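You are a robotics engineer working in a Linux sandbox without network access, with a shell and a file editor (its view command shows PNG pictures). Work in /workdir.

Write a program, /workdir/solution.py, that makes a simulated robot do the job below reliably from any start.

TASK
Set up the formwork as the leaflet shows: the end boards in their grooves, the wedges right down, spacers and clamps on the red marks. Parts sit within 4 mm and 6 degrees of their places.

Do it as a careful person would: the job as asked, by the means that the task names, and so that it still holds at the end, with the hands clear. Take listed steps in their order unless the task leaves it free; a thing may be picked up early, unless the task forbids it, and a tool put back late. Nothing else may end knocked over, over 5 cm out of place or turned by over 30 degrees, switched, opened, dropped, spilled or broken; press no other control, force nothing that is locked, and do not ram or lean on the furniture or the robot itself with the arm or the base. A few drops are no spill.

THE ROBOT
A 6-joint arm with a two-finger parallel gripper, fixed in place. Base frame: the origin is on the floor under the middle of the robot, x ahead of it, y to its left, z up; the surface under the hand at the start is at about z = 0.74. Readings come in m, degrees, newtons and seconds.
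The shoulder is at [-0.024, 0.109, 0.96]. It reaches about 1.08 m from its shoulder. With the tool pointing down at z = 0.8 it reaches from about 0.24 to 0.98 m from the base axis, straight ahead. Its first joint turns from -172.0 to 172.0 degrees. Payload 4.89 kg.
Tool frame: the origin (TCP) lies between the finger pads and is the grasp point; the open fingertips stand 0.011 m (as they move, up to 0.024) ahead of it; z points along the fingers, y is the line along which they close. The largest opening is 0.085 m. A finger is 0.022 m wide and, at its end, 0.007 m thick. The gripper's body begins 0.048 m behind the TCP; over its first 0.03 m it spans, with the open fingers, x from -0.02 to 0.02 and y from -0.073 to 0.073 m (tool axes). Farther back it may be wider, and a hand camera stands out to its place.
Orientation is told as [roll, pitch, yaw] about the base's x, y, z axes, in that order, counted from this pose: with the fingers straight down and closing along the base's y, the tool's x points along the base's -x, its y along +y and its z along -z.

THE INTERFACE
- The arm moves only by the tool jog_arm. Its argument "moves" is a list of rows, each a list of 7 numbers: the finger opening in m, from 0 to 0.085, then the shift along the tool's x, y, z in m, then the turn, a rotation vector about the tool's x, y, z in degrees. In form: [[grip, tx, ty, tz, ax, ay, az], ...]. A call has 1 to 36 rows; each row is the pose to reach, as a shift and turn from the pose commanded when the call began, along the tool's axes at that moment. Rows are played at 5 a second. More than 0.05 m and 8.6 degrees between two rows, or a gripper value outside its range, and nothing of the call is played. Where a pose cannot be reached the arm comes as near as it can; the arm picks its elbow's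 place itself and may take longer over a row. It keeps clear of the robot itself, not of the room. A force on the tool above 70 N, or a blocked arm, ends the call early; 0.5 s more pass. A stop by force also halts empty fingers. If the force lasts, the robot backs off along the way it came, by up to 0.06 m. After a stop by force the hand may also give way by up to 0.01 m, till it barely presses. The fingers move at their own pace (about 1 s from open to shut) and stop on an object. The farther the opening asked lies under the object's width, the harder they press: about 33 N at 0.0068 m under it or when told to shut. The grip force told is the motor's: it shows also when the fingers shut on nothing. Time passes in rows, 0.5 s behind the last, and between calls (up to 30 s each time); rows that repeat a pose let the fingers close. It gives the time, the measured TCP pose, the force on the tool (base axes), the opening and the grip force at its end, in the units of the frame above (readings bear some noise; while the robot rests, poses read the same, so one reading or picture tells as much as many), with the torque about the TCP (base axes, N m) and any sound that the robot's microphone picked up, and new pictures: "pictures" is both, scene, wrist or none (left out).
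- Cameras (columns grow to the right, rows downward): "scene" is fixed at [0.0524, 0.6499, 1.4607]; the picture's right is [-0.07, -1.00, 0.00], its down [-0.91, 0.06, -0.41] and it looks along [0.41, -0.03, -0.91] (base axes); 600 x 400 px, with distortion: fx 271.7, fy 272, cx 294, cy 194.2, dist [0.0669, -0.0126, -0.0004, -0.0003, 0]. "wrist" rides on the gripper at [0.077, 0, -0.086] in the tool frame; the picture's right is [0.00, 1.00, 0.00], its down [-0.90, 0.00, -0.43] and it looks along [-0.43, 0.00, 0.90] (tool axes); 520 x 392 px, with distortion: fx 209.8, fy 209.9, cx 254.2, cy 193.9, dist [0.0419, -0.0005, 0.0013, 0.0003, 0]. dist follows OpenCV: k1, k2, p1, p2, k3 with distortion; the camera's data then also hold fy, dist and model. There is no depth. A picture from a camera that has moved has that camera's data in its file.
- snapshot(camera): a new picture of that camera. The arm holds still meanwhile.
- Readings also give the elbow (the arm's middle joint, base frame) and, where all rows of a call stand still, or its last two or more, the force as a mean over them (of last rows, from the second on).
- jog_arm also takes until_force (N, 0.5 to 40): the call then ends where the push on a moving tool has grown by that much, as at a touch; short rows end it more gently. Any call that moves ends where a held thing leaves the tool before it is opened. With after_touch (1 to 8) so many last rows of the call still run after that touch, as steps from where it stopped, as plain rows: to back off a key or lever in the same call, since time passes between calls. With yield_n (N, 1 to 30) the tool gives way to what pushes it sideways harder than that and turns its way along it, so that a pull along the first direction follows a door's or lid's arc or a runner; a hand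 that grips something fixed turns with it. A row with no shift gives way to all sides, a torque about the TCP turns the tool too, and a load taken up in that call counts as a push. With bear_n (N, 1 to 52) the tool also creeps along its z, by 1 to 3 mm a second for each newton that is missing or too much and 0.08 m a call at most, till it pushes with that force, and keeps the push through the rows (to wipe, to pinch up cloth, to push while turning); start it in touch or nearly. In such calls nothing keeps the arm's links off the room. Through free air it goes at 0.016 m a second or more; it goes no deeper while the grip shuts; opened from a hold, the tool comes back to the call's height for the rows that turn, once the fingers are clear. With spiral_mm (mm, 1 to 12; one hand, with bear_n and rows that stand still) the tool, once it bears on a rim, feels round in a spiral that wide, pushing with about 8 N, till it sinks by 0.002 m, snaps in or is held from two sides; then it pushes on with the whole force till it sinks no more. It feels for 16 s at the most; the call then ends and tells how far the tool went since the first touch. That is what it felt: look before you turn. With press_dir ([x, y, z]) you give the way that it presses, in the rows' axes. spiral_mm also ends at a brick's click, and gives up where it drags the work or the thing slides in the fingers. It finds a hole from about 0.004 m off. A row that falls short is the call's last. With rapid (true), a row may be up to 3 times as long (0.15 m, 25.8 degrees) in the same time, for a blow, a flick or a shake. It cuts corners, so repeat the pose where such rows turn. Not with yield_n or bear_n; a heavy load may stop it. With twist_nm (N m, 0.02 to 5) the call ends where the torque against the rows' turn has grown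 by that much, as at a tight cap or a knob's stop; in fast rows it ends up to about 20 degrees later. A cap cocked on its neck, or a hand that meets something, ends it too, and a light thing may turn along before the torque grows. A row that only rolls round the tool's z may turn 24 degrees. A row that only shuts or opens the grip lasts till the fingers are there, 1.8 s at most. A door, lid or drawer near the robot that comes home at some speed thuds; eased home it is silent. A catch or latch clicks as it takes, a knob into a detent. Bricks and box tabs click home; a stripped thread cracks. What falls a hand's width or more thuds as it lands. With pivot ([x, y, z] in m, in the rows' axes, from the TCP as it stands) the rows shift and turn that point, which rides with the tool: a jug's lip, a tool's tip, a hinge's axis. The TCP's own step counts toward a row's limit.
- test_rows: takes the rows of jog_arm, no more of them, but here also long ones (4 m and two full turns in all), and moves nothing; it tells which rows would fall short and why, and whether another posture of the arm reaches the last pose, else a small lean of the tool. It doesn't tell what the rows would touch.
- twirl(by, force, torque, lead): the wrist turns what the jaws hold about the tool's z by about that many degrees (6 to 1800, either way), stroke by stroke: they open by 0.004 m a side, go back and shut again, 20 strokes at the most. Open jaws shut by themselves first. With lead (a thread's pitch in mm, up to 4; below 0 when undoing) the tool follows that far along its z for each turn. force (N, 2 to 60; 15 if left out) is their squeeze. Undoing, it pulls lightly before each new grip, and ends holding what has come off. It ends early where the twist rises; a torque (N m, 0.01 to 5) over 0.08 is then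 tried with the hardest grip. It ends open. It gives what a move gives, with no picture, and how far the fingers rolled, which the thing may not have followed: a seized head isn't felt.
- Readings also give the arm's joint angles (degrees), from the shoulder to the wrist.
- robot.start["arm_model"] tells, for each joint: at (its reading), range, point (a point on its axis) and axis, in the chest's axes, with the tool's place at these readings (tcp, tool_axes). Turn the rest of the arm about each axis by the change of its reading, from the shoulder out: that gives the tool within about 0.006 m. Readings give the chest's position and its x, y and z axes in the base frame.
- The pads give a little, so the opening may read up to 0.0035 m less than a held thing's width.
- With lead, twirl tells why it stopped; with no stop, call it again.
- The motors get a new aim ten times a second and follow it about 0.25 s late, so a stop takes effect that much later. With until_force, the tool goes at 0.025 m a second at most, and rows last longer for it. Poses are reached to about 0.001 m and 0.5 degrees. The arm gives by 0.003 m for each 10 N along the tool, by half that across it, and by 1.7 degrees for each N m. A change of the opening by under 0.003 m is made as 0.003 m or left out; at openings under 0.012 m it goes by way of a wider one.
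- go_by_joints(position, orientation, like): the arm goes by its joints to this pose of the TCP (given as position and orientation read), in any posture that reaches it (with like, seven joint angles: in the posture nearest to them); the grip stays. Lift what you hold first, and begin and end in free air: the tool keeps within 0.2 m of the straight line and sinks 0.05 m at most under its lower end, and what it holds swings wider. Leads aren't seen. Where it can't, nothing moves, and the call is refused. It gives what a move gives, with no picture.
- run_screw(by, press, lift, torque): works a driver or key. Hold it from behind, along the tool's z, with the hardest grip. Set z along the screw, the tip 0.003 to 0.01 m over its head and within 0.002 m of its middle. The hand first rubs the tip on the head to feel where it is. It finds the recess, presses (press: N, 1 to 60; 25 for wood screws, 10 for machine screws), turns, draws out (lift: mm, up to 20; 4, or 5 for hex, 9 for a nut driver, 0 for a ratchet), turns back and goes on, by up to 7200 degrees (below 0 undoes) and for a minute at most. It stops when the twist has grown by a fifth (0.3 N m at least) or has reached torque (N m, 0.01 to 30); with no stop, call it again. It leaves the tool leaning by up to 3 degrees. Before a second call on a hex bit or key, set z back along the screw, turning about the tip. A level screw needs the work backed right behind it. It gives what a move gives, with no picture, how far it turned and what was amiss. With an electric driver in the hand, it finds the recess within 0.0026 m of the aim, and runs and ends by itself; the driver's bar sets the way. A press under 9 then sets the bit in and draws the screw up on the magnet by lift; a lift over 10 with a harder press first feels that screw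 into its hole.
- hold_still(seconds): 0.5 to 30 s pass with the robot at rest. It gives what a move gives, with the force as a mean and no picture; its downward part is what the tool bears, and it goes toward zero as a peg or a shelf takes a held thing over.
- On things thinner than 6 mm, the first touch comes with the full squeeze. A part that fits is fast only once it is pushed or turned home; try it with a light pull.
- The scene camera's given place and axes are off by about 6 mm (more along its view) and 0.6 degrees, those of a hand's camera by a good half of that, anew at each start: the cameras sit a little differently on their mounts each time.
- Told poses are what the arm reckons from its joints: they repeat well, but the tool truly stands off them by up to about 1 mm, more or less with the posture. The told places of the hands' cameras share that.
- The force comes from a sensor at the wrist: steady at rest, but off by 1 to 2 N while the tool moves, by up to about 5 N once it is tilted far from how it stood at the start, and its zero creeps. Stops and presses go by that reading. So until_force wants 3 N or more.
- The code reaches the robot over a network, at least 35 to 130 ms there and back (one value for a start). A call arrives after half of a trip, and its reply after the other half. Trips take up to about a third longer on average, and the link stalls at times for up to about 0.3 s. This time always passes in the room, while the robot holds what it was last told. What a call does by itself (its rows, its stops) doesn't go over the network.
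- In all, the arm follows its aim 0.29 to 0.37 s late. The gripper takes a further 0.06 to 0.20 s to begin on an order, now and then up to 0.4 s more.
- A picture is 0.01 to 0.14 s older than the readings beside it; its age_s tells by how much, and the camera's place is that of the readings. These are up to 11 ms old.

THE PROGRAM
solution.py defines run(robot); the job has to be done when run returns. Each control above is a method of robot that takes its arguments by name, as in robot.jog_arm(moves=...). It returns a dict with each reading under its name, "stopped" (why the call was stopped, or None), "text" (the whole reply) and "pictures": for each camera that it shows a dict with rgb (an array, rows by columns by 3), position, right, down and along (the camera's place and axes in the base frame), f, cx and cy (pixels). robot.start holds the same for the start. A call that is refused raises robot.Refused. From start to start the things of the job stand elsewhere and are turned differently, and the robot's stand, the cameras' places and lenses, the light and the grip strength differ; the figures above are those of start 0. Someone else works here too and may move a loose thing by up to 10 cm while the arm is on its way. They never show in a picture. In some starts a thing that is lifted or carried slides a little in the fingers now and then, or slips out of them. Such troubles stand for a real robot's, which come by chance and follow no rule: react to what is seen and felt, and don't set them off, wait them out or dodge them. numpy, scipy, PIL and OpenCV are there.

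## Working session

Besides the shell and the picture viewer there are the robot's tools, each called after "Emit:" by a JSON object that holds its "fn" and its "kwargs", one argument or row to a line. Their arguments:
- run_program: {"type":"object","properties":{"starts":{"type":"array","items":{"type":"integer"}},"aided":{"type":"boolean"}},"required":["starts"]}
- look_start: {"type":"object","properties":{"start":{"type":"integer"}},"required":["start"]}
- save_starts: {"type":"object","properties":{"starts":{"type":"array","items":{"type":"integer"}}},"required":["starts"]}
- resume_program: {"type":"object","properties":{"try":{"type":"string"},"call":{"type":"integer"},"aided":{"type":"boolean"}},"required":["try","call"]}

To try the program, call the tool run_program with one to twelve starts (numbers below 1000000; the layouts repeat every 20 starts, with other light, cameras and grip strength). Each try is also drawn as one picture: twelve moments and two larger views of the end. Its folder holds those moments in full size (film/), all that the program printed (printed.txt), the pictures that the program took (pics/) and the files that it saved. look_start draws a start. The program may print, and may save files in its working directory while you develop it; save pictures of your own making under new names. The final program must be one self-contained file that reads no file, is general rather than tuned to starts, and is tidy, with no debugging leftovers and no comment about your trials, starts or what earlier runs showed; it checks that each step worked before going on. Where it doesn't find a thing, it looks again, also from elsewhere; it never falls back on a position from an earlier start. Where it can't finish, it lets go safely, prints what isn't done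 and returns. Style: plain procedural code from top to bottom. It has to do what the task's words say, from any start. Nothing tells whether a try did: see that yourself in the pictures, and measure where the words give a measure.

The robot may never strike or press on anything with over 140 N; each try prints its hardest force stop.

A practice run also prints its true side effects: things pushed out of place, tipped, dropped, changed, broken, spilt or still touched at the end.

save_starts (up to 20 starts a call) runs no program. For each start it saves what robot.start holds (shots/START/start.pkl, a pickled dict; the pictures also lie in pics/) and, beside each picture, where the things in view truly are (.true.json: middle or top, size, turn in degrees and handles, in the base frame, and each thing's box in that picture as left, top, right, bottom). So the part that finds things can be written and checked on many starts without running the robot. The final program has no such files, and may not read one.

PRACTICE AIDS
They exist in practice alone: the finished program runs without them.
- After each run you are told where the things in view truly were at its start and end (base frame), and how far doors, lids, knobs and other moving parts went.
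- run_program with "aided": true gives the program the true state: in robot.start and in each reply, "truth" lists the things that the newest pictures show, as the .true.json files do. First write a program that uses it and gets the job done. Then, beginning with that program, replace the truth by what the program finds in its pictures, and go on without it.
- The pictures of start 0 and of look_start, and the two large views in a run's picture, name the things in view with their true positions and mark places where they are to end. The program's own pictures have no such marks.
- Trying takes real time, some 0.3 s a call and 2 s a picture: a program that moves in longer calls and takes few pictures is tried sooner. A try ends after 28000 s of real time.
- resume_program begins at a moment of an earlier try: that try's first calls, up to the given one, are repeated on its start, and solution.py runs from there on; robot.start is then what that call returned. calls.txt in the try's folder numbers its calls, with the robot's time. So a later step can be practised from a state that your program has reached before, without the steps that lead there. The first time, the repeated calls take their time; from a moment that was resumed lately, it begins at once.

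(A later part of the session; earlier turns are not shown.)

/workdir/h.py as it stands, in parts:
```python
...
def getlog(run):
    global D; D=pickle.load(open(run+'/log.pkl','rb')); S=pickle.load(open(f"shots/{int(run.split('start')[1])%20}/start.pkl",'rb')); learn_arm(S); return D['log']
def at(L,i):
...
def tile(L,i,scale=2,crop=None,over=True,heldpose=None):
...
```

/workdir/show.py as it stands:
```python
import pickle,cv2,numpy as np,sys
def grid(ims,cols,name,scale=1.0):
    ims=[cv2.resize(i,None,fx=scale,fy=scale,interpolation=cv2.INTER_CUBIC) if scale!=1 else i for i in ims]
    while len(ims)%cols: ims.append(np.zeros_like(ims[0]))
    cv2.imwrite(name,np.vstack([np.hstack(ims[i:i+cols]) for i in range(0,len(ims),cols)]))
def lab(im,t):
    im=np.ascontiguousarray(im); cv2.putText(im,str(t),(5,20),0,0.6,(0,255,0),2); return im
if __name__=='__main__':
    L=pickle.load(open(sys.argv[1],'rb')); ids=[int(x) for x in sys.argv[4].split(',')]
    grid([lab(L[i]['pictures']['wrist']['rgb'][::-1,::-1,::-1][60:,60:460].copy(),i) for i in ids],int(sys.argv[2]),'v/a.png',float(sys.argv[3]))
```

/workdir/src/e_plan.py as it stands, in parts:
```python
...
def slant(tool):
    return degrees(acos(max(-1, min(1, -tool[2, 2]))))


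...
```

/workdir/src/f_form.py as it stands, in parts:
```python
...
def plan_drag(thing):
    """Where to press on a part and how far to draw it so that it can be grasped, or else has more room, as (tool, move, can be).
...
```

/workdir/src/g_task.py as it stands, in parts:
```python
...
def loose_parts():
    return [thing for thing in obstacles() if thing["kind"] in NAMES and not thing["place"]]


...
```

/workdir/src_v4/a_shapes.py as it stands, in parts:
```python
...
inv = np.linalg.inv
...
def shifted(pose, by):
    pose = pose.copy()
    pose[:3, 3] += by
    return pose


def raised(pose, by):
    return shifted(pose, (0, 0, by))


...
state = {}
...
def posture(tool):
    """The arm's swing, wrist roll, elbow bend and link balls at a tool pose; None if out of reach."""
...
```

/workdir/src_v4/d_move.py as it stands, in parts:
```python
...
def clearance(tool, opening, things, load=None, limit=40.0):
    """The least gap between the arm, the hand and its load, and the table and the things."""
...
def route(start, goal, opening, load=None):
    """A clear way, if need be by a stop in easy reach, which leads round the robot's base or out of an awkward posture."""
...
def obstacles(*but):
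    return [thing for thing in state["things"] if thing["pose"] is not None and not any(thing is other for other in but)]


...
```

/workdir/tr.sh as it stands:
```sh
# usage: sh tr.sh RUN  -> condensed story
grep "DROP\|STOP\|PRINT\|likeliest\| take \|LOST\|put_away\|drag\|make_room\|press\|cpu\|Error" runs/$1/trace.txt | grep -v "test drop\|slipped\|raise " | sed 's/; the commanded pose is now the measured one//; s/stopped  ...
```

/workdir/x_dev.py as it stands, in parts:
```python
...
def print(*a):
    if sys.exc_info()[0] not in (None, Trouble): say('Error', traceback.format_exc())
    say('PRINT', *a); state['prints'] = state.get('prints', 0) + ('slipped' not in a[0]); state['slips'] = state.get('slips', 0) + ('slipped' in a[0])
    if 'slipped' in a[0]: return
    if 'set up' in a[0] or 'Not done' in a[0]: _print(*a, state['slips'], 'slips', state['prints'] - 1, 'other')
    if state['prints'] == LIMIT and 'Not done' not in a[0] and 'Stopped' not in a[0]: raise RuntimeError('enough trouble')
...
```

Emit:
{"fn": "run_program", "kwargs": {
  "starts": [87,88,89,90,91,92,93,94,95,96],
  "aided": true
}}

```text
start 87: the program ran to its end; ended at 1007 s after 388 calls; force stops 0; side effects: none; picture: runs/025_start87/film.png
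truly, at the start (base frame, m): side board middle [0.274, 0.717, 0.775], turned -133.0 degrees; end board middle [0.664, 0.388, 0.775], turned 36.0 degrees; oak wedge middle [0.682, 0.629, 0.782], turned 30.0 degrees; bar spacer middle [0.439, 0.296, 0.753], turned 79.0 degrees; reinforcing bar middle [0.14, 0.858, 0.757], turned -29.0 degrees; duct pipe middle [0.563, 0.311, 0.775], turned 160.0 degrees; form clamp middle [0.875, 0.365, 0.761], turned -63.0 degrees; side board middle [0.405, 0.774, 0.775], turned 43.0 degrees; end board middle [0.754, 0.422, 0.775], turned 36.0 degrees; oak wedge middle [0.834, 0.447, 0.788], turned -43.0 degrees; bar spacer middle [0.7, 0.278, 0.753], turned -139.0 degrees; reinforcing bar middle [0.176, 0.838, 0.757], turned -29.0 degrees; duct pipe middle [0.914, 0.487, 0.775], turned -22.0 degrees; form clamp middle [0.669, 0.16, 0.761], turned -37.0 degrees
truly, at the end (base frame, m): side board middle [0.458, 0.543, 0.796], turned 135.0 degrees; end board middle [0.414, 0.675, 0.796], turned 135.0 degrees; oak wedge middle [0.472, 0.504, 0.804], turned 135.0 degrees; bar spacer middle [0.441, 0.648, 0.774], turned 45.0 degrees; reinforcing bar middle [0.485, 0.57, 0.783], turned -135.0 degrees; duct pipe middle [0.526, 0.562, 0.796], turned -177.0 degrees; form clamp middle [0.563, 0.526, 0.824], turned -45.0 degrees; side board middle [0.547, 0.631, 0.796], turned -45.0 degrees; end board middle [0.591, 0.499, 0.796], turned 135.0 degrees; oak wedge middle [0.418, 0.557, 0.804], turned -45.0 degrees; bar spacer middle [0.563, 0.526, 0.774], turned -135.0 degrees; reinforcing bar middle [0.519, 0.605, 0.783], turned -135.0 degrees; duct pipe middle [0.477, 0.611, 0.796], turned 0.0 degrees; form clamp middle [0.442, 0.647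, 0.824], turned -45.0 degrees; leaflet middle [0.772, 0.738, 0.873], turned -44.0 degrees; wedge stand middle [0.809, 0.471, 0.758], turned -43.0 degrees
The formwork is set up. 2 slips 0 other

start 88: the program ran to its end; ended at 574 s after 215 calls; force stops 0; side effects: none; picture: runs/025_start88/film.png
truly, at the start (base frame, m): side board middle [0.39, 0.708, 0.775], turned -143.0 degrees; end board middle [0.699, 0.263, 0.775], turned 57.0 degrees; oak wedge middle [0.78, 0.421, 0.788], turned -44.0 degrees; bar spacer middle [0.43, 0.25, 0.753], turned 55.0 degrees; reinforcing bar middle [0.301, 0.926, 0.757], turned -57.0 degrees; duct pipe middle [0.659, 0.586, 0.775], turned 175.0 degrees; form clamp middle [0.847, 0.301, 0.761], turned -51.0 degrees; side board middle [0.351, 0.767, 0.775], turned 48.0 degrees; end board middle [0.738, 0.349, 0.775], turned 34.0 degrees; oak wedge middle [0.828, 0.374, 0.788], turned -44.0 degrees; bar spacer middle [0.588, 0.201, 0.753], turned -18.0 degrees; reinforcing bar middle [0.323, 0.891, 0.757], turned -57.0 degrees; duct pipe middle [0.718, 0.525, 0.775], turned -157.0 degrees; form clamp middle [0.645, 0.081, 0.761], turned -48.0 degrees
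truly, at the end (base frame, m): side board middle [0.457, 0.472, 0.796], turned 135.0 degrees; end board middle [0.589, 0.427, 0.796], turned 135.0 degrees; oak wedge middle [0.472, 0.432, 0.804], turned -45.0 degrees; bar spacer middle [0.43, 0.25, 0.753], turned 55.0 degrees; reinforcing bar middle [0.301, 0.926, 0.757], turned -57.0 degrees; duct pipe middle [0.659, 0.586, 0.775], turned 175.0 degrees; form clamp middle [0.847, 0.301, 0.761], turned -51.0 degrees; side board middle [0.546, 0.561, 0.796], turned -45.0 degrees; end board middle [0.413, 0.604, 0.796], turned 135.0 degrees; oak wedge middle [0.906, 0.538, 0.757], turned -116.0 degrees; reinforcing bar middle [0.323, 0.891, 0.757], turned -57.0 degrees; duct pipe middle [0.718, 0.525, 0.775], turned -157.0 degrees; form clamp middle [0.645, 0.081, 0.761], turned -48.0 degrees; leaflet middle [0.763, 0.74, 0.873], turned -43.0 degrees; wedge stand middle [0.804, 0.398, 0.758], turned -44.0 degrees; bar rack middle [0.312, 0.909, 0.75], turned -57.0 degrees
^^^^^^^^^^^^^^^^^^^^^^^^^^^^^^
RuntimeError: enough trouble

start 89: the program ran to its end; ended at 1023 s after 406 calls; force stops 0; side effects: none; picture: runs/025_start89/film.png
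truly, at the start (base frame, m): side board middle [0.208, 0.758, 0.775], turned -134.0 degrees; end board middle [0.64, 0.506, 0.775], turned 52.0 degrees; oak wedge middle [0.651, 0.594, 0.782], turned -155.0 degrees; bar spacer middle [0.362, 0.363, 0.753], turned -138.0 degrees; reinforcing bar middle [0.186, 0.987, 0.757], turned -53.0 degrees; duct pipe middle [0.553, 0.209, 0.775], turned -157.0 degrees; form clamp middle [0.761, 0.436, 0.761], turned -54.0 degrees; side board middle [0.248, 0.878, 0.775], turned 38.0 degrees; end board middle [0.697, 0.512, 0.775], turned 47.0 degrees; oak wedge middle [0.767, 0.535, 0.788], turned -45.0 degrees; bar spacer middle [0.591, 0.453, 0.753], turned -25.0 degrees; reinforcing bar middle [0.211, 0.954, 0.757], turned -53.0 degrees; duct pipe middle [0.591, 0.321, 0.775], turned -41.0 degrees; form clamp middle [0.715, 0.205, 0.761], turned -34.0 degrees
truly, at the end (base frame, m): side board middle [0.475, 0.702, 0.796], turned -45.0 degrees; end board middle [0.52, 0.569, 0.796], turned 135.0 degrees; oak wedge middle [0.401, 0.574, 0.804], turned 135.0 degrees; bar spacer middle [0.492, 0.597, 0.774], turned -135.0 degrees; reinforcing bar middle [0.414, 0.64, 0.783], turned -135.0 degrees; duct pipe middle [0.456, 0.633, 0.796], turned -118.0 degrees; form clamp middle [0.491, 0.597, 0.824], turned -45.0 degrees; side board middle [0.387, 0.613, 0.796], turned 135.0 degrees; end board middle [0.342, 0.745, 0.796], turned 135.0 degrees; oak wedge middle [0.347, 0.628, 0.804], turned -45.0 degrees; bar spacer middle [0.37, 0.718, 0.774], turned 45.0 degrees; reinforcing bar middle [0.449, 0.674, 0.783], turned 45.0 degrees; duct pipe middle [0.407, 0.683, 0.796], turned 5.0 degrees; form clamp middle [0.371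, 0.717, 0.824], turned -45.0 degrees; leaflet middle [0.713, 0.854, 0.873], turned -41.0 degrees; bar rack middle [0.199, 0.969, 0.75], turned -53.0 degrees
The formwork is set up. 1 slips 1 other

start 90: the program ran to its end; ended at 783 s after 334 calls; force stops 0; side effects: none; picture: runs/025_start90/film.png
truly, at the start (base frame, m): side board middle [0.571, 0.325, 0.775], turned -174.0 degrees; end board middle [0.617, -0.173, 0.775], turned 0.0 degrees; oak wedge middle [0.792, -0.019, 0.782], turned -65.0 degrees; bar spacer middle [0.52, -0.129, 0.753], turned 88.0 degrees; reinforcing bar middle [0.547, 0.562, 0.757], turned -60.0 degrees; duct pipe middle [0.411, -0.157, 0.775], turned 74.0 degrees; form clamp middle [0.61, -0.28, 0.761], turned -90.0 degrees; side board middle [0.736, 0.404, 0.775], turned 7.0 degrees; end board middle [0.706, -0.148, 0.775], turned -7.0 degrees; oak wedge middle [0.791, -0.277, 0.782], turned -42.0 degrees; bar spacer middle [0.579, -0.13, 0.753], turned 87.0 degrees; reinforcing bar middle [0.567, 0.526, 0.757], turned -60.0 degrees; duct pipe middle [0.88, -0.216, 0.775], turned -25.0 degrees; form clamp middle [0.664, -0.321, 0.761], turned -87.0 degrees; wedge stand middle [0.77, -0.18, 0.758], turned -90.0 degrees; leaflet middle [0.929, 0.067, 0.873], turned -88.0 degrees
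truly, at the end (base frame, m): side board middle [0.558, 0.111, 0.796], turned 90.0 degrees; end board middle [0.619, -0.014, 0.796], turned 90.0 degrees; oak wedge middle [0.539, 0.072, 0.804], turned -90.0 degrees; bar spacer middle [0.62, 0.027, 0.774], turned 180.0 degrees; reinforcing bar middle [0.595, 0.11, 0.783], turned 180.0 degrees; duct pipe middle [0.62, 0.075, 0.796], turned 117.0 degrees; form clamp middle [0.62, 0.026, 0.824], turned -90.0 degrees; side board middle [0.682, 0.11, 0.796], turned -90.0 degrees; end board middle [0.62, 0.236, 0.796], turned 90.0 degrees; oak wedge middle [0.539, 0.148, 0.804], turned -90.0 degrees; bar spacer middle [0.62, 0.197, 0.774], turned 180.0 degrees; reinforcing bar middle [0.644, 0.111, 0.783], turned 180.0 degrees; duct pipe middle [0.62, 0.145, 0.796], turned 1.0 degrees; form clamp middle [0.62, 0.195, 0.824], turned -90.0 degrees; leaflet middle [0.929, 0.067, 0.873], turned -88.0 degrees; wedge stand middle [0.77, -0.18, 0.758], turned -90.0 degrees
The formwork is set up. 0 slips 1 other

start 91: the program ran to its end; ended at 1952 s after 703 calls; force stops 0; side effects: none; picture: runs/025_start91/film.png
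truly, at the start (base frame, m): side board middle [0.586, 0.246, 0.775], turned 178.0 degrees; end board middle [0.655, -0.287, 0.775], turned -4.0 degrees; oak wedge middle [0.75, -0.179, 0.782], turned -24.0 degrees; bar spacer middle [0.417, -0.321, 0.753], turned 73.0 degrees; reinforcing bar middle [0.561, 0.416, 0.757], turned -82.0 degrees; duct pipe middle [0.425, -0.179, 0.775], turned 137.0 degrees; form clamp middle [0.639, -0.382, 0.761], turned -94.0 degrees; side board middle [0.661, 0.301, 0.775], turned -3.0 degrees; end board middle [0.704, -0.269, 0.775], turned 9.0 degrees; oak wedge middle [0.904, -0.261, 0.782], turned 55.0 degrees; bar spacer middle [0.591, -0.296, 0.753], turned -90.0 degrees; reinforcing bar middle [0.567, 0.375, 0.757], turned -82.0 degrees; duct pipe middle [0.806, -0.52, 0.775], turned 148.0 degrees; form clamp middle [0.482, -0.475, 0.761], turned 114.0 degrees
truly, at the end (base frame, m): side board middle [0.558, 0.01, 0.796], turned 90.0 degrees; end board middle [0.62, -0.115, 0.796], turned 90.0 degrees; oak wedge middle [0.539, -0.028, 0.804], turned 90.0 degrees; bar spacer middle [0.619, -0.076, 0.774], turned 180.0 degrees; reinforcing bar middle [0.595, 0.01, 0.783], turned 180.0 degrees; duct pipe middle [0.62, -0.025, 0.796], turned 174.0 degrees; form clamp middle [0.62, -0.075, 0.824], turned -90.0 degrees; side board middle [0.683, 0.01, 0.796], turned -90.0 degrees; end board middle [0.62, 0.135, 0.796], turned 90.0 degrees; oak wedge middle [0.539, 0.047, 0.804], turned 90.0 degrees; bar spacer middle [0.62, 0.096, 0.774], turned 0.0 degrees; reinforcing bar middle [0.644, 0.01, 0.783], turned 180.0 degrees; duct pipe middle [0.62, 0.045, 0.796], turned 180.0 degrees; form clamp middle [0.62, 0.094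, 0.824], turned 90.0 degrees; leaflet middle [0.957, 0.017, 0.873], turned -91.0 degrees; bar rack middle [0.564, 0.395, 0.75], turned -82.0 degrees
The formwork is set up. 3 slips 1 other

start 92: the program ran to its end; ended at 904 s after 374 calls; force stops 0; side effects: none; picture: runs/025_start92/film.png
truly, at the start (base frame, m): side board middle [0.358, 0.676, 0.775], turned -130.0 degrees; end board middle [0.706, 0.364, 0.775], turned 33.0 degrees; oak wedge middle [0.797, 0.509, 0.782], turned -26.0 degrees; bar spacer middle [0.558, 0.283, 0.753], turned 171.0 degrees; reinforcing bar middle [0.226, 0.867, 0.757], turned -38.0 degrees; duct pipe middle [0.969, 0.367, 0.775], turned -169.0 degrees; form clamp middle [0.852, 0.248, 0.761], turned 121.0 degrees; side board middle [0.319, 0.74, 0.775], turned 50.0 degrees; end board middle [0.76, 0.37, 0.775], turned 46.0 degrees; oak wedge middle [0.838, 0.388, 0.788], turned -43.0 degrees; bar spacer middle [0.695, 0.271, 0.753], turned -48.0 degrees; reinforcing bar middle [0.258, 0.842, 0.757], turned -38.0 degrees; duct pipe middle [1.014, 0.277, 0.775], turned -154.0 degrees; form clamp middle [0.711, 0.093, 0.761], turned 151.0 degrees
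truly, at the end (base frame, m): side board middle [0.457, 0.472, 0.796], turned 135.0 degrees; end board middle [0.413, 0.604, 0.796], turned 134.0 degrees; oak wedge middle [0.418, 0.486, 0.804], turned 135.0 degrees; bar spacer middle [0.44, 0.576, 0.774], turned -135.0 degrees; reinforcing bar middle [0.485, 0.498, 0.783], turned -135.0 degrees; duct pipe middle [0.527, 0.491, 0.796], turned -150.0 degrees; form clamp middle [0.562, 0.455, 0.824], turned 135.0 degrees; side board middle [0.546, 0.56, 0.796], turned -45.0 degrees; end board middle [0.59, 0.428, 0.796], turned 134.0 degrees; oak wedge middle [0.471, 0.433, 0.804], turned -45.0 degrees; bar spacer middle [0.564, 0.454, 0.774], turned 45.0 degrees; reinforcing bar middle [0.519, 0.533, 0.783], turned -135.0 degrees; duct pipe middle [0.478, 0.541, 0.796], turned -131.0 degrees; form clamp middle [0.442, 0.576, 0.824], turned 135.0 degrees; leaflet middle [0.673, 0.788, 0.873], turned -49.0 degrees; wedge stand middle [0.814, 0.411, 0.758], turned -43.0 degrees
The formwork is set up. 0 slips 1 other

start 93: the program ran to its end; ended at 1029 s after 412 calls; force stops 0; side effects: none; picture: runs/025_start93/film.png
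truly, at the start (base frame, m): side board middle [0.595, 0.307, 0.775], turned 176.0 degrees; end board middle [0.587, -0.196, 0.775], turned 14.0 degrees; oak wedge middle [0.777, -0.168, 0.788], turned -105.0 degrees; bar spacer middle [0.357, -0.177, 0.753], turned -35.0 degrees; reinforcing bar middle [0.736, 0.498, 0.757], turned -99.0 degrees; duct pipe middle [0.843, -0.348, 0.775], turned -6.0 degrees; form clamp middle [0.634, -0.333, 0.761], turned -91.0 degrees; side board middle [0.61, 0.366, 0.775], turned 2.0 degrees; end board middle [0.653, -0.24, 0.775], turned -12.0 degrees; oak wedge middle [0.76, -0.234, 0.788], turned -105.0 degrees; bar spacer middle [0.474, -0.186, 0.753], turned 125.0 degrees; reinforcing bar middle [0.73, 0.458, 0.757], turned -99.0 degrees; duct pipe middle [0.821, 0.004, 0.775], turned -126.0 degrees; form clamp middle [0.581, -0.438, 0.761], turned -108.0 degrees; wedge stand middle [0.769, -0.201, 0.758], turned -105.0 degrees
truly, at the end (base frame, m): side board middle [0.557, 0.06, 0.796], turned 90.0 degrees; end board middle [0.62, -0.065, 0.796], turned 90.0 degrees; oak wedge middle [0.539, 0.022, 0.804], turned -90.0 degrees; bar spacer middle [0.619, 0.147, 0.774], turned 0.0 degrees; reinforcing bar middle [0.595, 0.06, 0.783], turned -180.0 degrees; duct pipe middle [0.62, 0.095, 0.796], turned 22.0 degrees; form clamp middle [0.619, 0.145, 0.824], turned -90.0 degrees; side board middle [0.682, 0.06, 0.796], turned -90.0 degrees; end board middle [0.619, 0.186, 0.796], turned 90.0 degrees; oak wedge middle [0.539, 0.097, 0.804], turned -90.0 degrees; bar spacer middle [0.62, -0.027, 0.774], turned -180.0 degrees; reinforcing bar middle [0.645, 0.06, 0.783], turned -179.0 degrees; duct pipe middle [0.62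, 0.025, 0.796], turned -134.0 degrees; form clamp middle [0.62, -0.025, 0.824], turned -90.0 degrees; leaflet middle [0.958, 0.035, 0.873], turned -90.0 degrees; wedge stand middle [0.769, -0.201, 0.758], turned -105.0 degrees
The formwork is set up. 2 slips 1 other

start 94: the program ran to its end; ended at 1221 s after 478 calls; force stops 0; side effects: none; picture: runs/025_start94/film.png
truly, at the start (base frame, m): side board middle [0.294, 0.635, 0.775], turned 43.0 degrees; end board middle [0.674, 0.32, 0.775], turned 52.0 degrees; oak wedge middle [0.616, 0.551, 0.782], turned 90.0 degrees; bar spacer middle [0.509, 0.187, 0.753], turned 106.0 degrees; reinforcing bar middle [0.205, 0.826, 0.757], turned -65.0 degrees; duct pipe middle [0.857, 0.527, 0.775], turned 126.0 degrees; form clamp middle [0.735, 0.198, 0.761], turned -45.0 degrees; side board middle [0.224, 0.679, 0.775], turned 47.0 degrees; end board middle [0.699, 0.359, 0.775], turned 53.0 degrees; oak wedge middle [0.794, 0.184, 0.782], turned 177.0 degrees; bar spacer middle [0.64, 0.267, 0.753], turned -62.0 degrees; reinforcing bar middle [0.223, 0.789, 0.757], turned -65.0 degrees; duct pipe middle [0.682, 0.509, 0.775], turned -117.0 degrees; form clamp middle [0.669, 0.03, 0.761], turned 111.0 degrees
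truly, at the end (base frame, m): 
The formwork is set up. 4 slips 1 other

start 95: the program ran to its end; ended at 1198 s after 453 calls; force stops 0; side effects: none; picture: runs/025_start95/film.png
truly, at the start (base frame, m): side board middle [0.673, 0.291, 0.775], turned 165.0 degrees; end board middle [0.76, -0.159, 0.775], turned 8.0 degrees; oak wedge middle [0.811, -0.235, 0.782], turned -142.0 degrees; bar spacer middle [0.432, -0.224, 0.753], turned 72.0 degrees; reinforcing bar middle [0.693, 0.488, 0.757], turned -72.0 degrees; duct pipe middle [0.807, 0.05, 0.775], turned 101.0 degrees; form clamp middle [0.537, -0.325, 0.761], turned -87.0 degrees; side board middle [0.654, 0.375, 0.775], turned 4.0 degrees; end board middle [0.71, -0.201, 0.775], turned 11.0 degrees; oak wedge middle [0.988, -0.234, 0.757], turned 4.0 degrees; bar spacer middle [0.537, -0.186, 0.753], turned 121.0 degrees; reinforcing bar middle [0.706, 0.449, 0.757], turned -72.0 degrees; duct pipe middle [0.724, -0.448, 0.775], turned -179.0 degrees; form clamp middle [0.605, -0.406, 0.761], turned 83.0 degrees
truly, at the end (base frame, m): side board middle [0.557, 0.06, 0.796], turned 90.0 degrees; end board middle [0.618, 0.185, 0.796], turned 90.0 degrees; oak wedge middle [0.539, 0.022, 0.804], turned -90.0 degrees; bar spacer middle [0.62, 0.146, 0.774], turned 180.0 degrees; reinforcing bar middle [0.595, 0.059, 0.783], turned 180.0 degrees; duct pipe middle [0.62, 0.026, 0.796], turned 92.0 degrees; form clamp middle [0.619, 0.145, 0.824], turned -90.0 degrees; side board middle [0.682, 0.06, 0.796], turned -90.0 degrees; end board middle [0.62, -0.065, 0.796], turned 90.0 degrees; oak wedge middle [0.539, 0.098, 0.804], turned -90.0 degrees; bar spacer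 middle [0.62, -0.023, 0.774], turned -180.0 degrees; reinforcing bar middle [0.645, 0.06, 0.783], turned -180.0 degrees; duct pipe middle [0.62, 0.095, 0.796], turned -133.0 degrees; form clamp middle [0.62, -0.025, 0.824], turned 90.0 degrees; leaflet middle [0.952, 0.135, 0.873], turned -87.0 degrees; bar rack middle [0.7, 0.468, 0.75], turned -72.0 degrees
The formwork is set up. 1 slips 1 other

start 96: the program ran to its end; ended at 1355 s after 526 calls; force stops 0; side effects: none; picture: runs/025_start96/film.png
truly, at the start (base frame, m): side board middle [0.615, 0.367, 0.775], turned -178.0 degrees; end board middle [0.644, -0.178, 0.775], turned 24.0 degrees; oak wedge middle [0.727, -0.125, 0.747], turned 25.0 degrees; bar spacer middle [0.439, -0.129, 0.753], turned -118.0 degrees; reinforcing bar middle [0.739, 0.549, 0.757], turned -61.0 degrees; duct pipe middle [0.796, 0.003, 0.775], turned -148.0 degrees; form clamp middle [0.577, -0.276, 0.761], turned -83.0 degrees; side board middle [0.665, 0.425, 0.775], turned -2.0 degrees; end board middle [0.697, -0.176, 0.775], turned 4.0 degrees; oak wedge middle [0.779, -0.266, 0.788], turned -79.0 degrees; bar spacer middle [0.555, -0.13, 0.753], turned -113.0 degrees; reinforcing bar middle [0.759, 0.513, 0.757], turned -61.0 degrees; duct pipe middle [0.743, -0.027, 0.775], turned 33.0 degrees; form clamp middle [0.481, -0.396, 0.761], turned -147.0 degrees
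truly, at the end (base frame, m): side board middle [0.683, 0.11, 0.796], turned -90.0 degrees; end board middle [0.62, -0.015, 0.796], turned 90.0 degrees; oak wedge middle [0.539, 0.148, 0.804], turned -90.0 degrees; bar spacer middle [0.62, 0.023, 0.774], turned 0.0 degrees; reinforcing bar middle [0.596, 0.111, 0.783], turned 180.0 degrees; duct pipe middle [0.62, 0.145, 0.796], turned -144.0 degrees; form clamp middle [0.62, 0.195, 0.824], turned -90.0 degrees; side board middle [0.558, 0.11, 0.796], turned 90.0 degrees; end board middle [0.62, 0.235, 0.796], turned 90.0 degrees; oak wedge middle [0.539, 0.072, 0.804], turned -90.0 degrees; bar spacer middle [0.62, 0.196, 0.774], turned 0.0 degrees; reinforcing bar middle [0.645, 0.111, 0.783], turned 180.0 degrees; duct pipe middle [0.62, 0.075, 0.796], turned 42.0 degrees; form clamp middle [0.62, 0.025, 0.824], turned -90.0 degrees; leaflet middle [0.945, 0.105, 0.873], turned -90.0 degrees; bar rack middle [0.749, 0.531, 0.75], turned -61.0 degrees
The formwork is set up. 3 slips 1 other
```

```bash
cd /workdir; sh tr.sh 025_start88 | head -30; for s in 87 89 90 91 92 93 94 95 96; do echo == $s; sh tr.sh 025_start$s | grep -v "likeliest\|cpu\|set up\|moved\|LOST\|not where"; done; tail -22 runs/025_start94/trace.txt | cut -c1-140
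```

```text
[240 p31] DROP (moved) end [284 50 34] up[-0.0, -0.0, 1] -> [333 0 34] up[0.0, 0.0, 1]
[247 p32] review end LOST [333 0 0. ] [0. -0. 174.]
[247 p32] PRINT end board: things are not where they were
[271 p37] likeliest 5 0.81 end [284 50 35. ] up[-0.0, 0.0, 1]
[311 p42] likeliest 5 0.81 end [284 50 35. ] up[-0.0, 0.0, 1]
[430 p55] DROP wedge 0.0
[463 p60] likeliest 5 0.80 wedge [269 302 17] up[-1.0, 0.0, -0]
[482 p63] likeliest 8 0.83 wedge [269 301 18] up[-1.0, 0.0, -0]
[505 p65] make_room wedge [269 301 18] up[-1.0, 0.0, -0]
[505 p65] drag wedge [269 301 18] up[-1.0, 0.0, -0] [-15. -26. 0.]
[505 p65] PRINT wedge: there is no clear way for the hand
[515 p67] make_room wedge [269 301 18] up[-1.0, 0.0, -0]
[515 p67] drag wedge [269 301 18] up[-1.0, 0.0, -0] [-15. -26. 0.]
[515 p67] PRINT wedge: there is no clear way for the hand
[525 p69] make_room wedge [269 301 18] up[-1.0, 0.0, -0]
[525 p69] drag wedge [269 301 18] up[-1.0, 0.0, -0] [-15. -26. 0.]
[525 p69] PRINT wedge: there is no clear way for the hand
[534 p71] make_room wedge [269 301 18] up[-1.0, 0.0, -0]
[534 p71] drag wedge [269 301 18] up[-1.0, 0.0, -0] [-15. -26. 0.]
[534 p71] PRINT wedge: there is no clear way for the hand
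[544 p73] make_room wedge [269 301 18] up[-1.0, 0.0, -0]
[544 p73] drag wedge [269 301 18] up[-1.0, 0.0, -0] [-15. -26. 0.]
[544 p73] PRINT wedge: there is no clear way for the hand
[553 p75] make_room wedge [269 301 18] up[-1.0, 0.0, -0]
[553 p75] drag wedge [269 301 18] up[-1.0, 0.0, -0] [-15. -26. 0.]
[553 p75] PRINT wedge: there is no clear way for the hand
[563 p77] make_room wedge [269 301 18] up[-1.0, 0.0, -0]
[563 p77] drag wedge [269 301 18] up[-1.0, 0.0, -0] [-15. -26. 0.]
[563 p77] PRINT wedge: there is no clear way for the hand
[574 p79] make_room wedge [269 301 18] up[-1.0, 0.0, -0]
== 87
[398 p47] DROP spacer 0.0
[604 p70] STOP row 6: the held thing left the tool [] 0 [-0.5, 0.3, -0]
== 89
[578 p73] DROP spacer 0.0
== 90
== 91
[507 p60] DROP spacer 0.0
[614 p72] make_room spacer [94 -0. 31] up[-0.0, 1.0, 0]
[614 p72] drag spacer [94 -0. 31] up[-0.0, 1.0, 0] [0. 15. 0.]
[712 p82] make_room spacer [80 -0. 31] up[-0.0, 1.0, 0]
[712 p82] drag spacer [80 -0. 31] up[-0.0, 1.0, 0] [-0. -15. 0.]
[826 p92] make_room spacer [93 0 31] up[-0.0, 1.0, 0]
[826 p92] drag spacer [93 0 31] up[-0.0, 1.0, 0] [0. 15. 0.]
[938 p102] make_room spacer [81 0 31] up[-0.0, 1.0, 0]
[938 p102] take wedge [-37 -81 63] up[-0.0, 0.06, 1] cost 1 slant 3 35 51
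[1006 p108] make_room spacer [81 0 31] up[-0.0, 1.0, 0]
[1006 p108] take wedge [38 -80 63] up[0.0, 0.06, 1] cost 1 slant 3 35 51
[1037 p110] DROP wedge 0.0
[1122 p122] make_room spacer [81 0 31] up[-0.0, 1.0, 0]
[1173 p128] make_room spacer [81 1 31] up[-0.0, 1.0, 0]
[1225 p134] take spacer [81 -0 31] up[-0.0, 1.0, 0] cost 16 slant 0 27 43
[1483 p165] take spacer [-259 -90 10] up[-0.0, 1.0, 0] cost 50 slant 30 27 43
[1501 p166] DROP spacer 0.0
[1597 p178] take spacer [-216 -101 11. ] up[-0.0, 1.0, 0] cost 52 slant 30 27 34
[1652 p184] take spacer [340 -270 50] up[1.0, -0.0, -0] cost 23 slant 60 22 38
== 92
== 93
[135 p17] STOP row 5: the held thing left the tool [] 0 [0.4, 0.4, 0]
[738 p88] DROP bar 0.0
== 94
[528 p65] STOP row 11: the held thing left the tool ['heard: thud'] 0 [-0.7, 0.0, -0]
[775 p93] DROP pipe 0.0
[874 p106] DROP pipe 0.0
[960 p118] take pipe [37 9 61] up[-0.18, -0.2, 0.96] cost 1 slant 8 25 41
[997 p123] take pipe [136 195 12] up[-1.0, -0.0, 0] cost 15 slant 37 25 41
[1016 p124] STOP row 6: the held thing left the tool [] 0 [-0.4, -1.9, -0]
[1092 p136] take pipe [79 196 12] up[-1.0, -0.0, 0] cost 15 slant 37 25 41
== 95
[468 p61] take wedge [294 367 18] up[-1.0, 0.0, 0] cost 40 slant 15 15.41764705882353 31.41764705882353
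[488 p62] DROP wedge 0.0
[570 p74] make_room wedge [303 323 17] up[-1.0, -0.0, 0]
[570 p74] drag wedge [303 323 17] up[-1.0, -0.0, 0] [-50. -86 0. ]
[640 p83] make_room wedge [311 330. 7] up[-0.0, 1.0, 0.06]
[640 p83] drag wedge [311 330. 7] up[-0.0, 1.0, 0.06] [-50. -86 0. ]
[717 p92] make_room wedge [398 279 7] up[-0.0, 1.0, 0.06]
[717 p92] drag wedge [398 279 7] up[-0.0, 1.0, 0.06] [-30. 0. 0.]
[810 p102] take wedge [398 250 7] up[-0.0, 1.0, 0.06] cost 19 slant 19 35 51
== 96
[316 p38] PRINT side board: the part does not go in
[318 p38] put_away
[429 p50] take side [-379 -241 34] up[-0.0, -0.01, 1] cost 0 slant 1 20 36.8
[596 p70] take wedge [235 105. 7] up[-0.0, 1.0, 0.06] cost 26 slant 3 35 51
[657 p76] take wedge [-379 -240 7] up[-0.0, 1.0, 0.06] cost 13 slant 57 35 51
[676 p77] STOP row 5: the held thing left the tool [] 0 [0.8, 0.0, -1]
[764 p89] take wedge [-379 -240 7] up[-0.0, 1.0, 0.06] cost 13 slant 57 35 51
[920 p105] STOP row 5: the held thing left the tool [] 0 [0.3, 0.1, 0]
[1022 p118] DROP bar 0.0
[1203 c468 p149]   lined [ 0.4 -0.1  0.1] goal ('clamp', -1) slant 15
[1207 c470 p149]   steer 2 [-0.3 -0.2  0.5][ 0.  -0.2  0.1]
[1212 c472 p149]   lower 2.2 [0.8 0.1 2.1][ 0.   0.2 -0. ] [ 1.6 -0.9  7.1]
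[1221 c478 p151]   inspect bar ('bar', 1) [-0.1 -0.6 -0. ][-0.  -0.1  0.6]
[1221 c478 p151]   inspect clamp ('clamp', -1) [0.8 1.1 0. ][-0.   0.   0.1]
[1221 c478 p151]   inspect clamp ('clamp', 1) [-0.3 -1.3  0. ][ 0.   0.  -0.1]
[1221 c478 p151] PRINT The formwork is set up.
[1221 c478 p151] END ('side', 1) [-0.5 -0.1  0. ][-0.  -0.  -0.1]
[1221 c478 p151] END ('side', -1) [-0.3  0.  -0. ][-0.  0.  0.]
[1221 c478 p151] END ('end', 1) [-0.6 -0.   0.1][-0.1  0.  -0.4]
[1221 c478 p151] END ('end', -1) [-1.1 -0.4 -0.1][-0.1  0.  -0.2]
[1221 c478 p151] END ('wedge', 1) [ 0.2  0.4 -0. ][-0.   0.   0.1]
[1221 c478 p151] END ('wedge', -1) [ 0.7  0.4 -0. ][-0.  0. -0.]
[1221 c478 p151] END ('spacer', 1) [ 0.4 -1.2 -0. ][-0.   0.  -0.1]
[1221 c478 p151] END ('spacer', -1) [-0.5  2.   0. ][0.  0.  0.5]
[1221 c478 p151] END ('bar', 1) [-0.1 -0.6 -0. ][-0.  -0.1  0.6]
[1221 c478 p151] END ('bar', -1) [ 0.2 -0.3  0. ][-0.  -0.1  0.4]
[1221 c478 p151] END ('pipe', 1) [-0.3  0.3 -0. ][ 0. -0.  0.]
[1221 c478 p151] END ('pipe', -1) [-0.4 -0.1 -0. ][-0.   0.   0.4]
[1221 c478 p151] END ('clamp', 1) [-0.3 -1.3  0. ][ 0.   0.  -0.1]
[1221 c478 p151] END ('clamp', -1) [0.8 1.1 0. ][-0.   0.   0.1]
[1221 c478 p151] cpu 275 wall jog/snap [884. 167.]
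```

View /workdir/runs/025_start94/film.png

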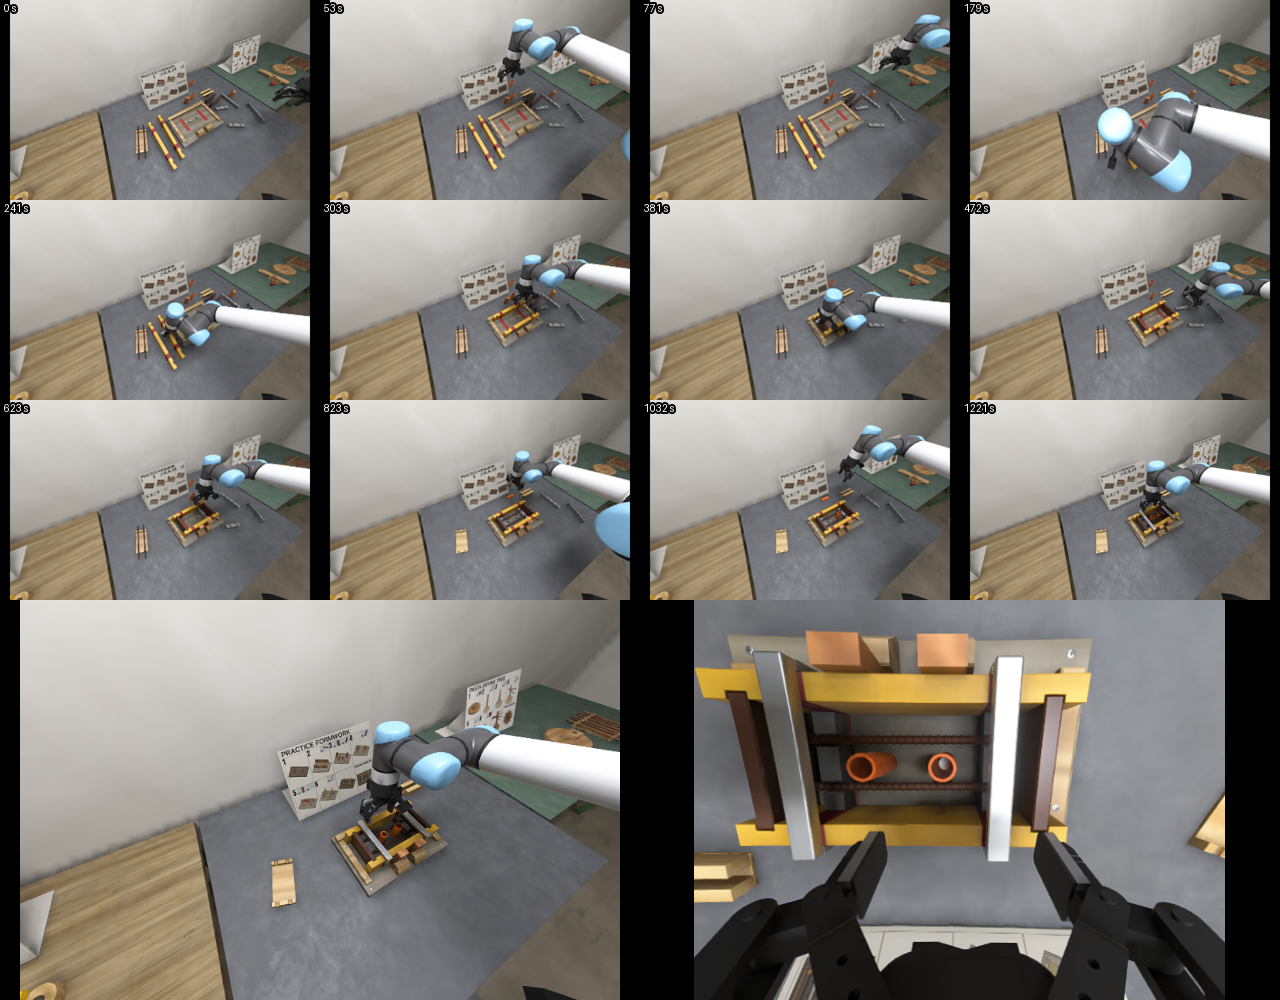

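```bash
cd /workdir && cat > t44.py <<'E'
exec(open('h.py').read())
L=getlog('runs/025_start88')
at(L,66); state['reply']=dict(clock=1); P=state['plate']['pose']
w=[t for t in loose_parts() if t['kind']=='wedge'][0]
print((inv(P)@w['pose']).round(2)); print([(t['kind'],(inv(P)@t['pose'])[:2,3].round()) for t in obstacles() if t['kind'] in('leaflet','stand','pipe')])
tool,move,fr=plan_drag(w); print(tool,move,fr,slant(tool),posture(tool)['bend'])
for dz in (0,25,50,80,110,150):
    print(dz,[round(clearance(shifted(raised(tool,dz),-s*tool[:3,3]*(1,1,0)),o,obstacles()),1) for s in (0,.03,.07,.13,.2) for o in (0,85)])
print(route(state['aim'],raised(tool,25),85) is not None, route(state['aim'],raised(tool,25),0) is not None)
a=tile(L,63,1.25)
L=getlog('runs/025_start96')
cv2.imwrite('v/a.png',np.vstack([np.hstack([a,tile(L,33,1.25)]),np.hstack([tile(L,35,1.25),tile(L,37,1.25)])]))
E
python t44.py; grep -n "fill ('side', 1)" -A30 runs/025_start96/trace.txt | cut -c1-150 | head -42
```

```text
[[  0.     0.96  -0.29 281.6 ]
 [ -0.    -0.29  -0.96 342.61]
 [ -1.     0.    -0.    18.23]
 [  0.     0.     0.     1.  ]]
[('leaflet', array([ 29., 345.])), ('stand', array([297., 131.])), ('pipe', array([ 62., 161.])), ('pipe', array([147., 159.]))]
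[[ -0.78  -0.51   0.36 897.32]
 [ -0.46   0.86   0.22 533.37]
 [ -0.42   0.    -0.91 796.48]
 [  0.     0.     0.     1.  ]] [-15.   -25.98   0.  ] True 24.99999999999999 29.75602572714677
0 [np.float64(-4.6), np.float64(-6.3), np.float64(-3.5), np.float64(-2.1), np.float64(20.2), np.float64(27.9), np.float64(1.2), np.float64(7.2), np.float64(8.6), np.float64(0.9)]
25 [np.float64(10.8), np.float64(-5.6), np.float64(14.1), np.float64(10.5), np.float64(26.1), np.float64(35.4), np.float64(20.3), np.float64(18.6), np.float64(19.0), np.float64(12.2)]
50 [np.float64(13.3), np.float64(-1.5), np.float64(22.8), np.float64(23.0), 40.0, 40.0, 40.0, np.float64(25.9), np.float64(32.0), np.float64(16.8)]
80 [np.float64(20.3), np.float64(12.1), np.float64(37.9), np.float64(38.1), 40.0, 40.0, 40.0, 40.0, 40.0, np.float64(32.0)]
110 [np.float64(27.0), np.float64(27.2), 40.0, 40.0, 40.0, 40.0, 40.0, 40.0, 40.0, 40.0]
150 [-100.0, -100.0, 40.0, 40.0, 40.0, 40.0, 40.0, 40.0, 40.0, 40.0]
False True
7:[187 c53 p26] === fill ('side', 1)
8-[187 c53 p26] take side [-257.1   -4.7   34.9] up[0.0, 0.0, 1.0] cost 0.6 grasp [-0.   0.  72.3] slant 0 20.8 36.8
9-[217 c60 p27]   taken 20.7 20.4 [-0.4 -0.2 -2.5]
10-[225 c64 p29]   lined [-0.2 -0.   0.1] goal ('side', 1) slant 0
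11-[229 c66 p29]   steer 2 [-0.4  0.1 -0.5][ 0.1  0.  -0.2]
12-[232 c67 p29]   lower 0.1 [-0.4  0.1  0.1][ 0.2  0.  -0.2] [ 0.9 -0.1 -1.2]
13-[243 c73 p31]   inspect side ('side', 1) [-0.3 -0.2  0. ][-0. -0. -0.]
14-[243 c73 p31] === fill ('side', -1)
15-[243 c73 p31] take side [-314.9   45.9   34.7] up[-0.0, -0.0, 1.0] cost 0.6 grasp [ 0.  -0.  72.3] slant 0 20.8 36.8
16-[258 c80 p32]   taken 20.7 20.6 [ 0.2 -0.1 -2.6]
17-[266 c84 p34]   lined [-0.2  0.  -0. ] goal ('side', -1) slant 0
18-[271 c87 p34]   steer 3 [ 0.  -0.1  0.1][ 0.1 -0.1 -0. ]
19-[275 c89 p34]   lower 9.0 [-0.3  0.1  9. ][ 0.1 -0.1 -0.1] [-0.1 -0.3 -2. ]
20-[278 c92 p35]   lined [-0.2  0.1  0. ] goal ('side', -1) slant 1
21-[283 c95 p35]   steer 3 [-0.4 -0.2 -0.4][ 0.   0.2 -0.1]
22-[287 c97 p35]   lower 9.6 [ 0.1 -0.1  9.6][ 0.   0.  -0.2] [ 0.1  0.  -2. ]
23-[290 c100 p36]   lined [-0.2  0.2 -0. ] goal ('side', -1) slant 0
24-[292 c101 p36]   steer 1 [-0.1  0.2  0.5][-0.2 -0.   0.3]
25-[296 c103 p36]   lower 9.4 [ 0.1 -0.4  9.4][-0.2 -0.2  0.3] [ 0.4  0.9 -1.5]
26-[298 c106 p37]   lined [-0.1  0.1 -0. ] goal ('side', -1) slant 1
27-[304 c109 p37]   steer 3 [ 0.3 -0.1 -0. ][-0.  -0.1 -0.2]
28-[306 c110 p37]   lower 8.9 [ 0.  -0.3  8.9][-0.  -0.2 -0.2] [-0.2 -0.1 -1.7]
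29-[309 c113 p38]   lined [-0.3  0.1 -0.1] goal ('side', -1) slant 1
30-[312 c114 p38]   steer 1 [-0.2 -0.5 -0.2][-0.   0.2 -0.1]
31-[315 c116 p38]   lower 10.1 [ 0.1 -0.1 10.1][-0.  -0.1 -0.1] [ 0.2  0.  -1.9]
32-[316 c117 p38] PRINT side board: the part does not go in
33-[318 c118 p38] put_away
34-[336 c123 p38] hunt [-378.7 -242.3] ['side']
35-[362 c133 p43]   likeliest 5 0.75 side [-379.4 -241.9   34.5] up[-0.0, -0.01, 1.0]
36-[407 c143 p48]   likeliest 5 0.75 side [-379.3 -241.9   34.6] up[-0.0, -0.01, 1.0]
37-[429 c147 p50] === fill ('side', -1)
```

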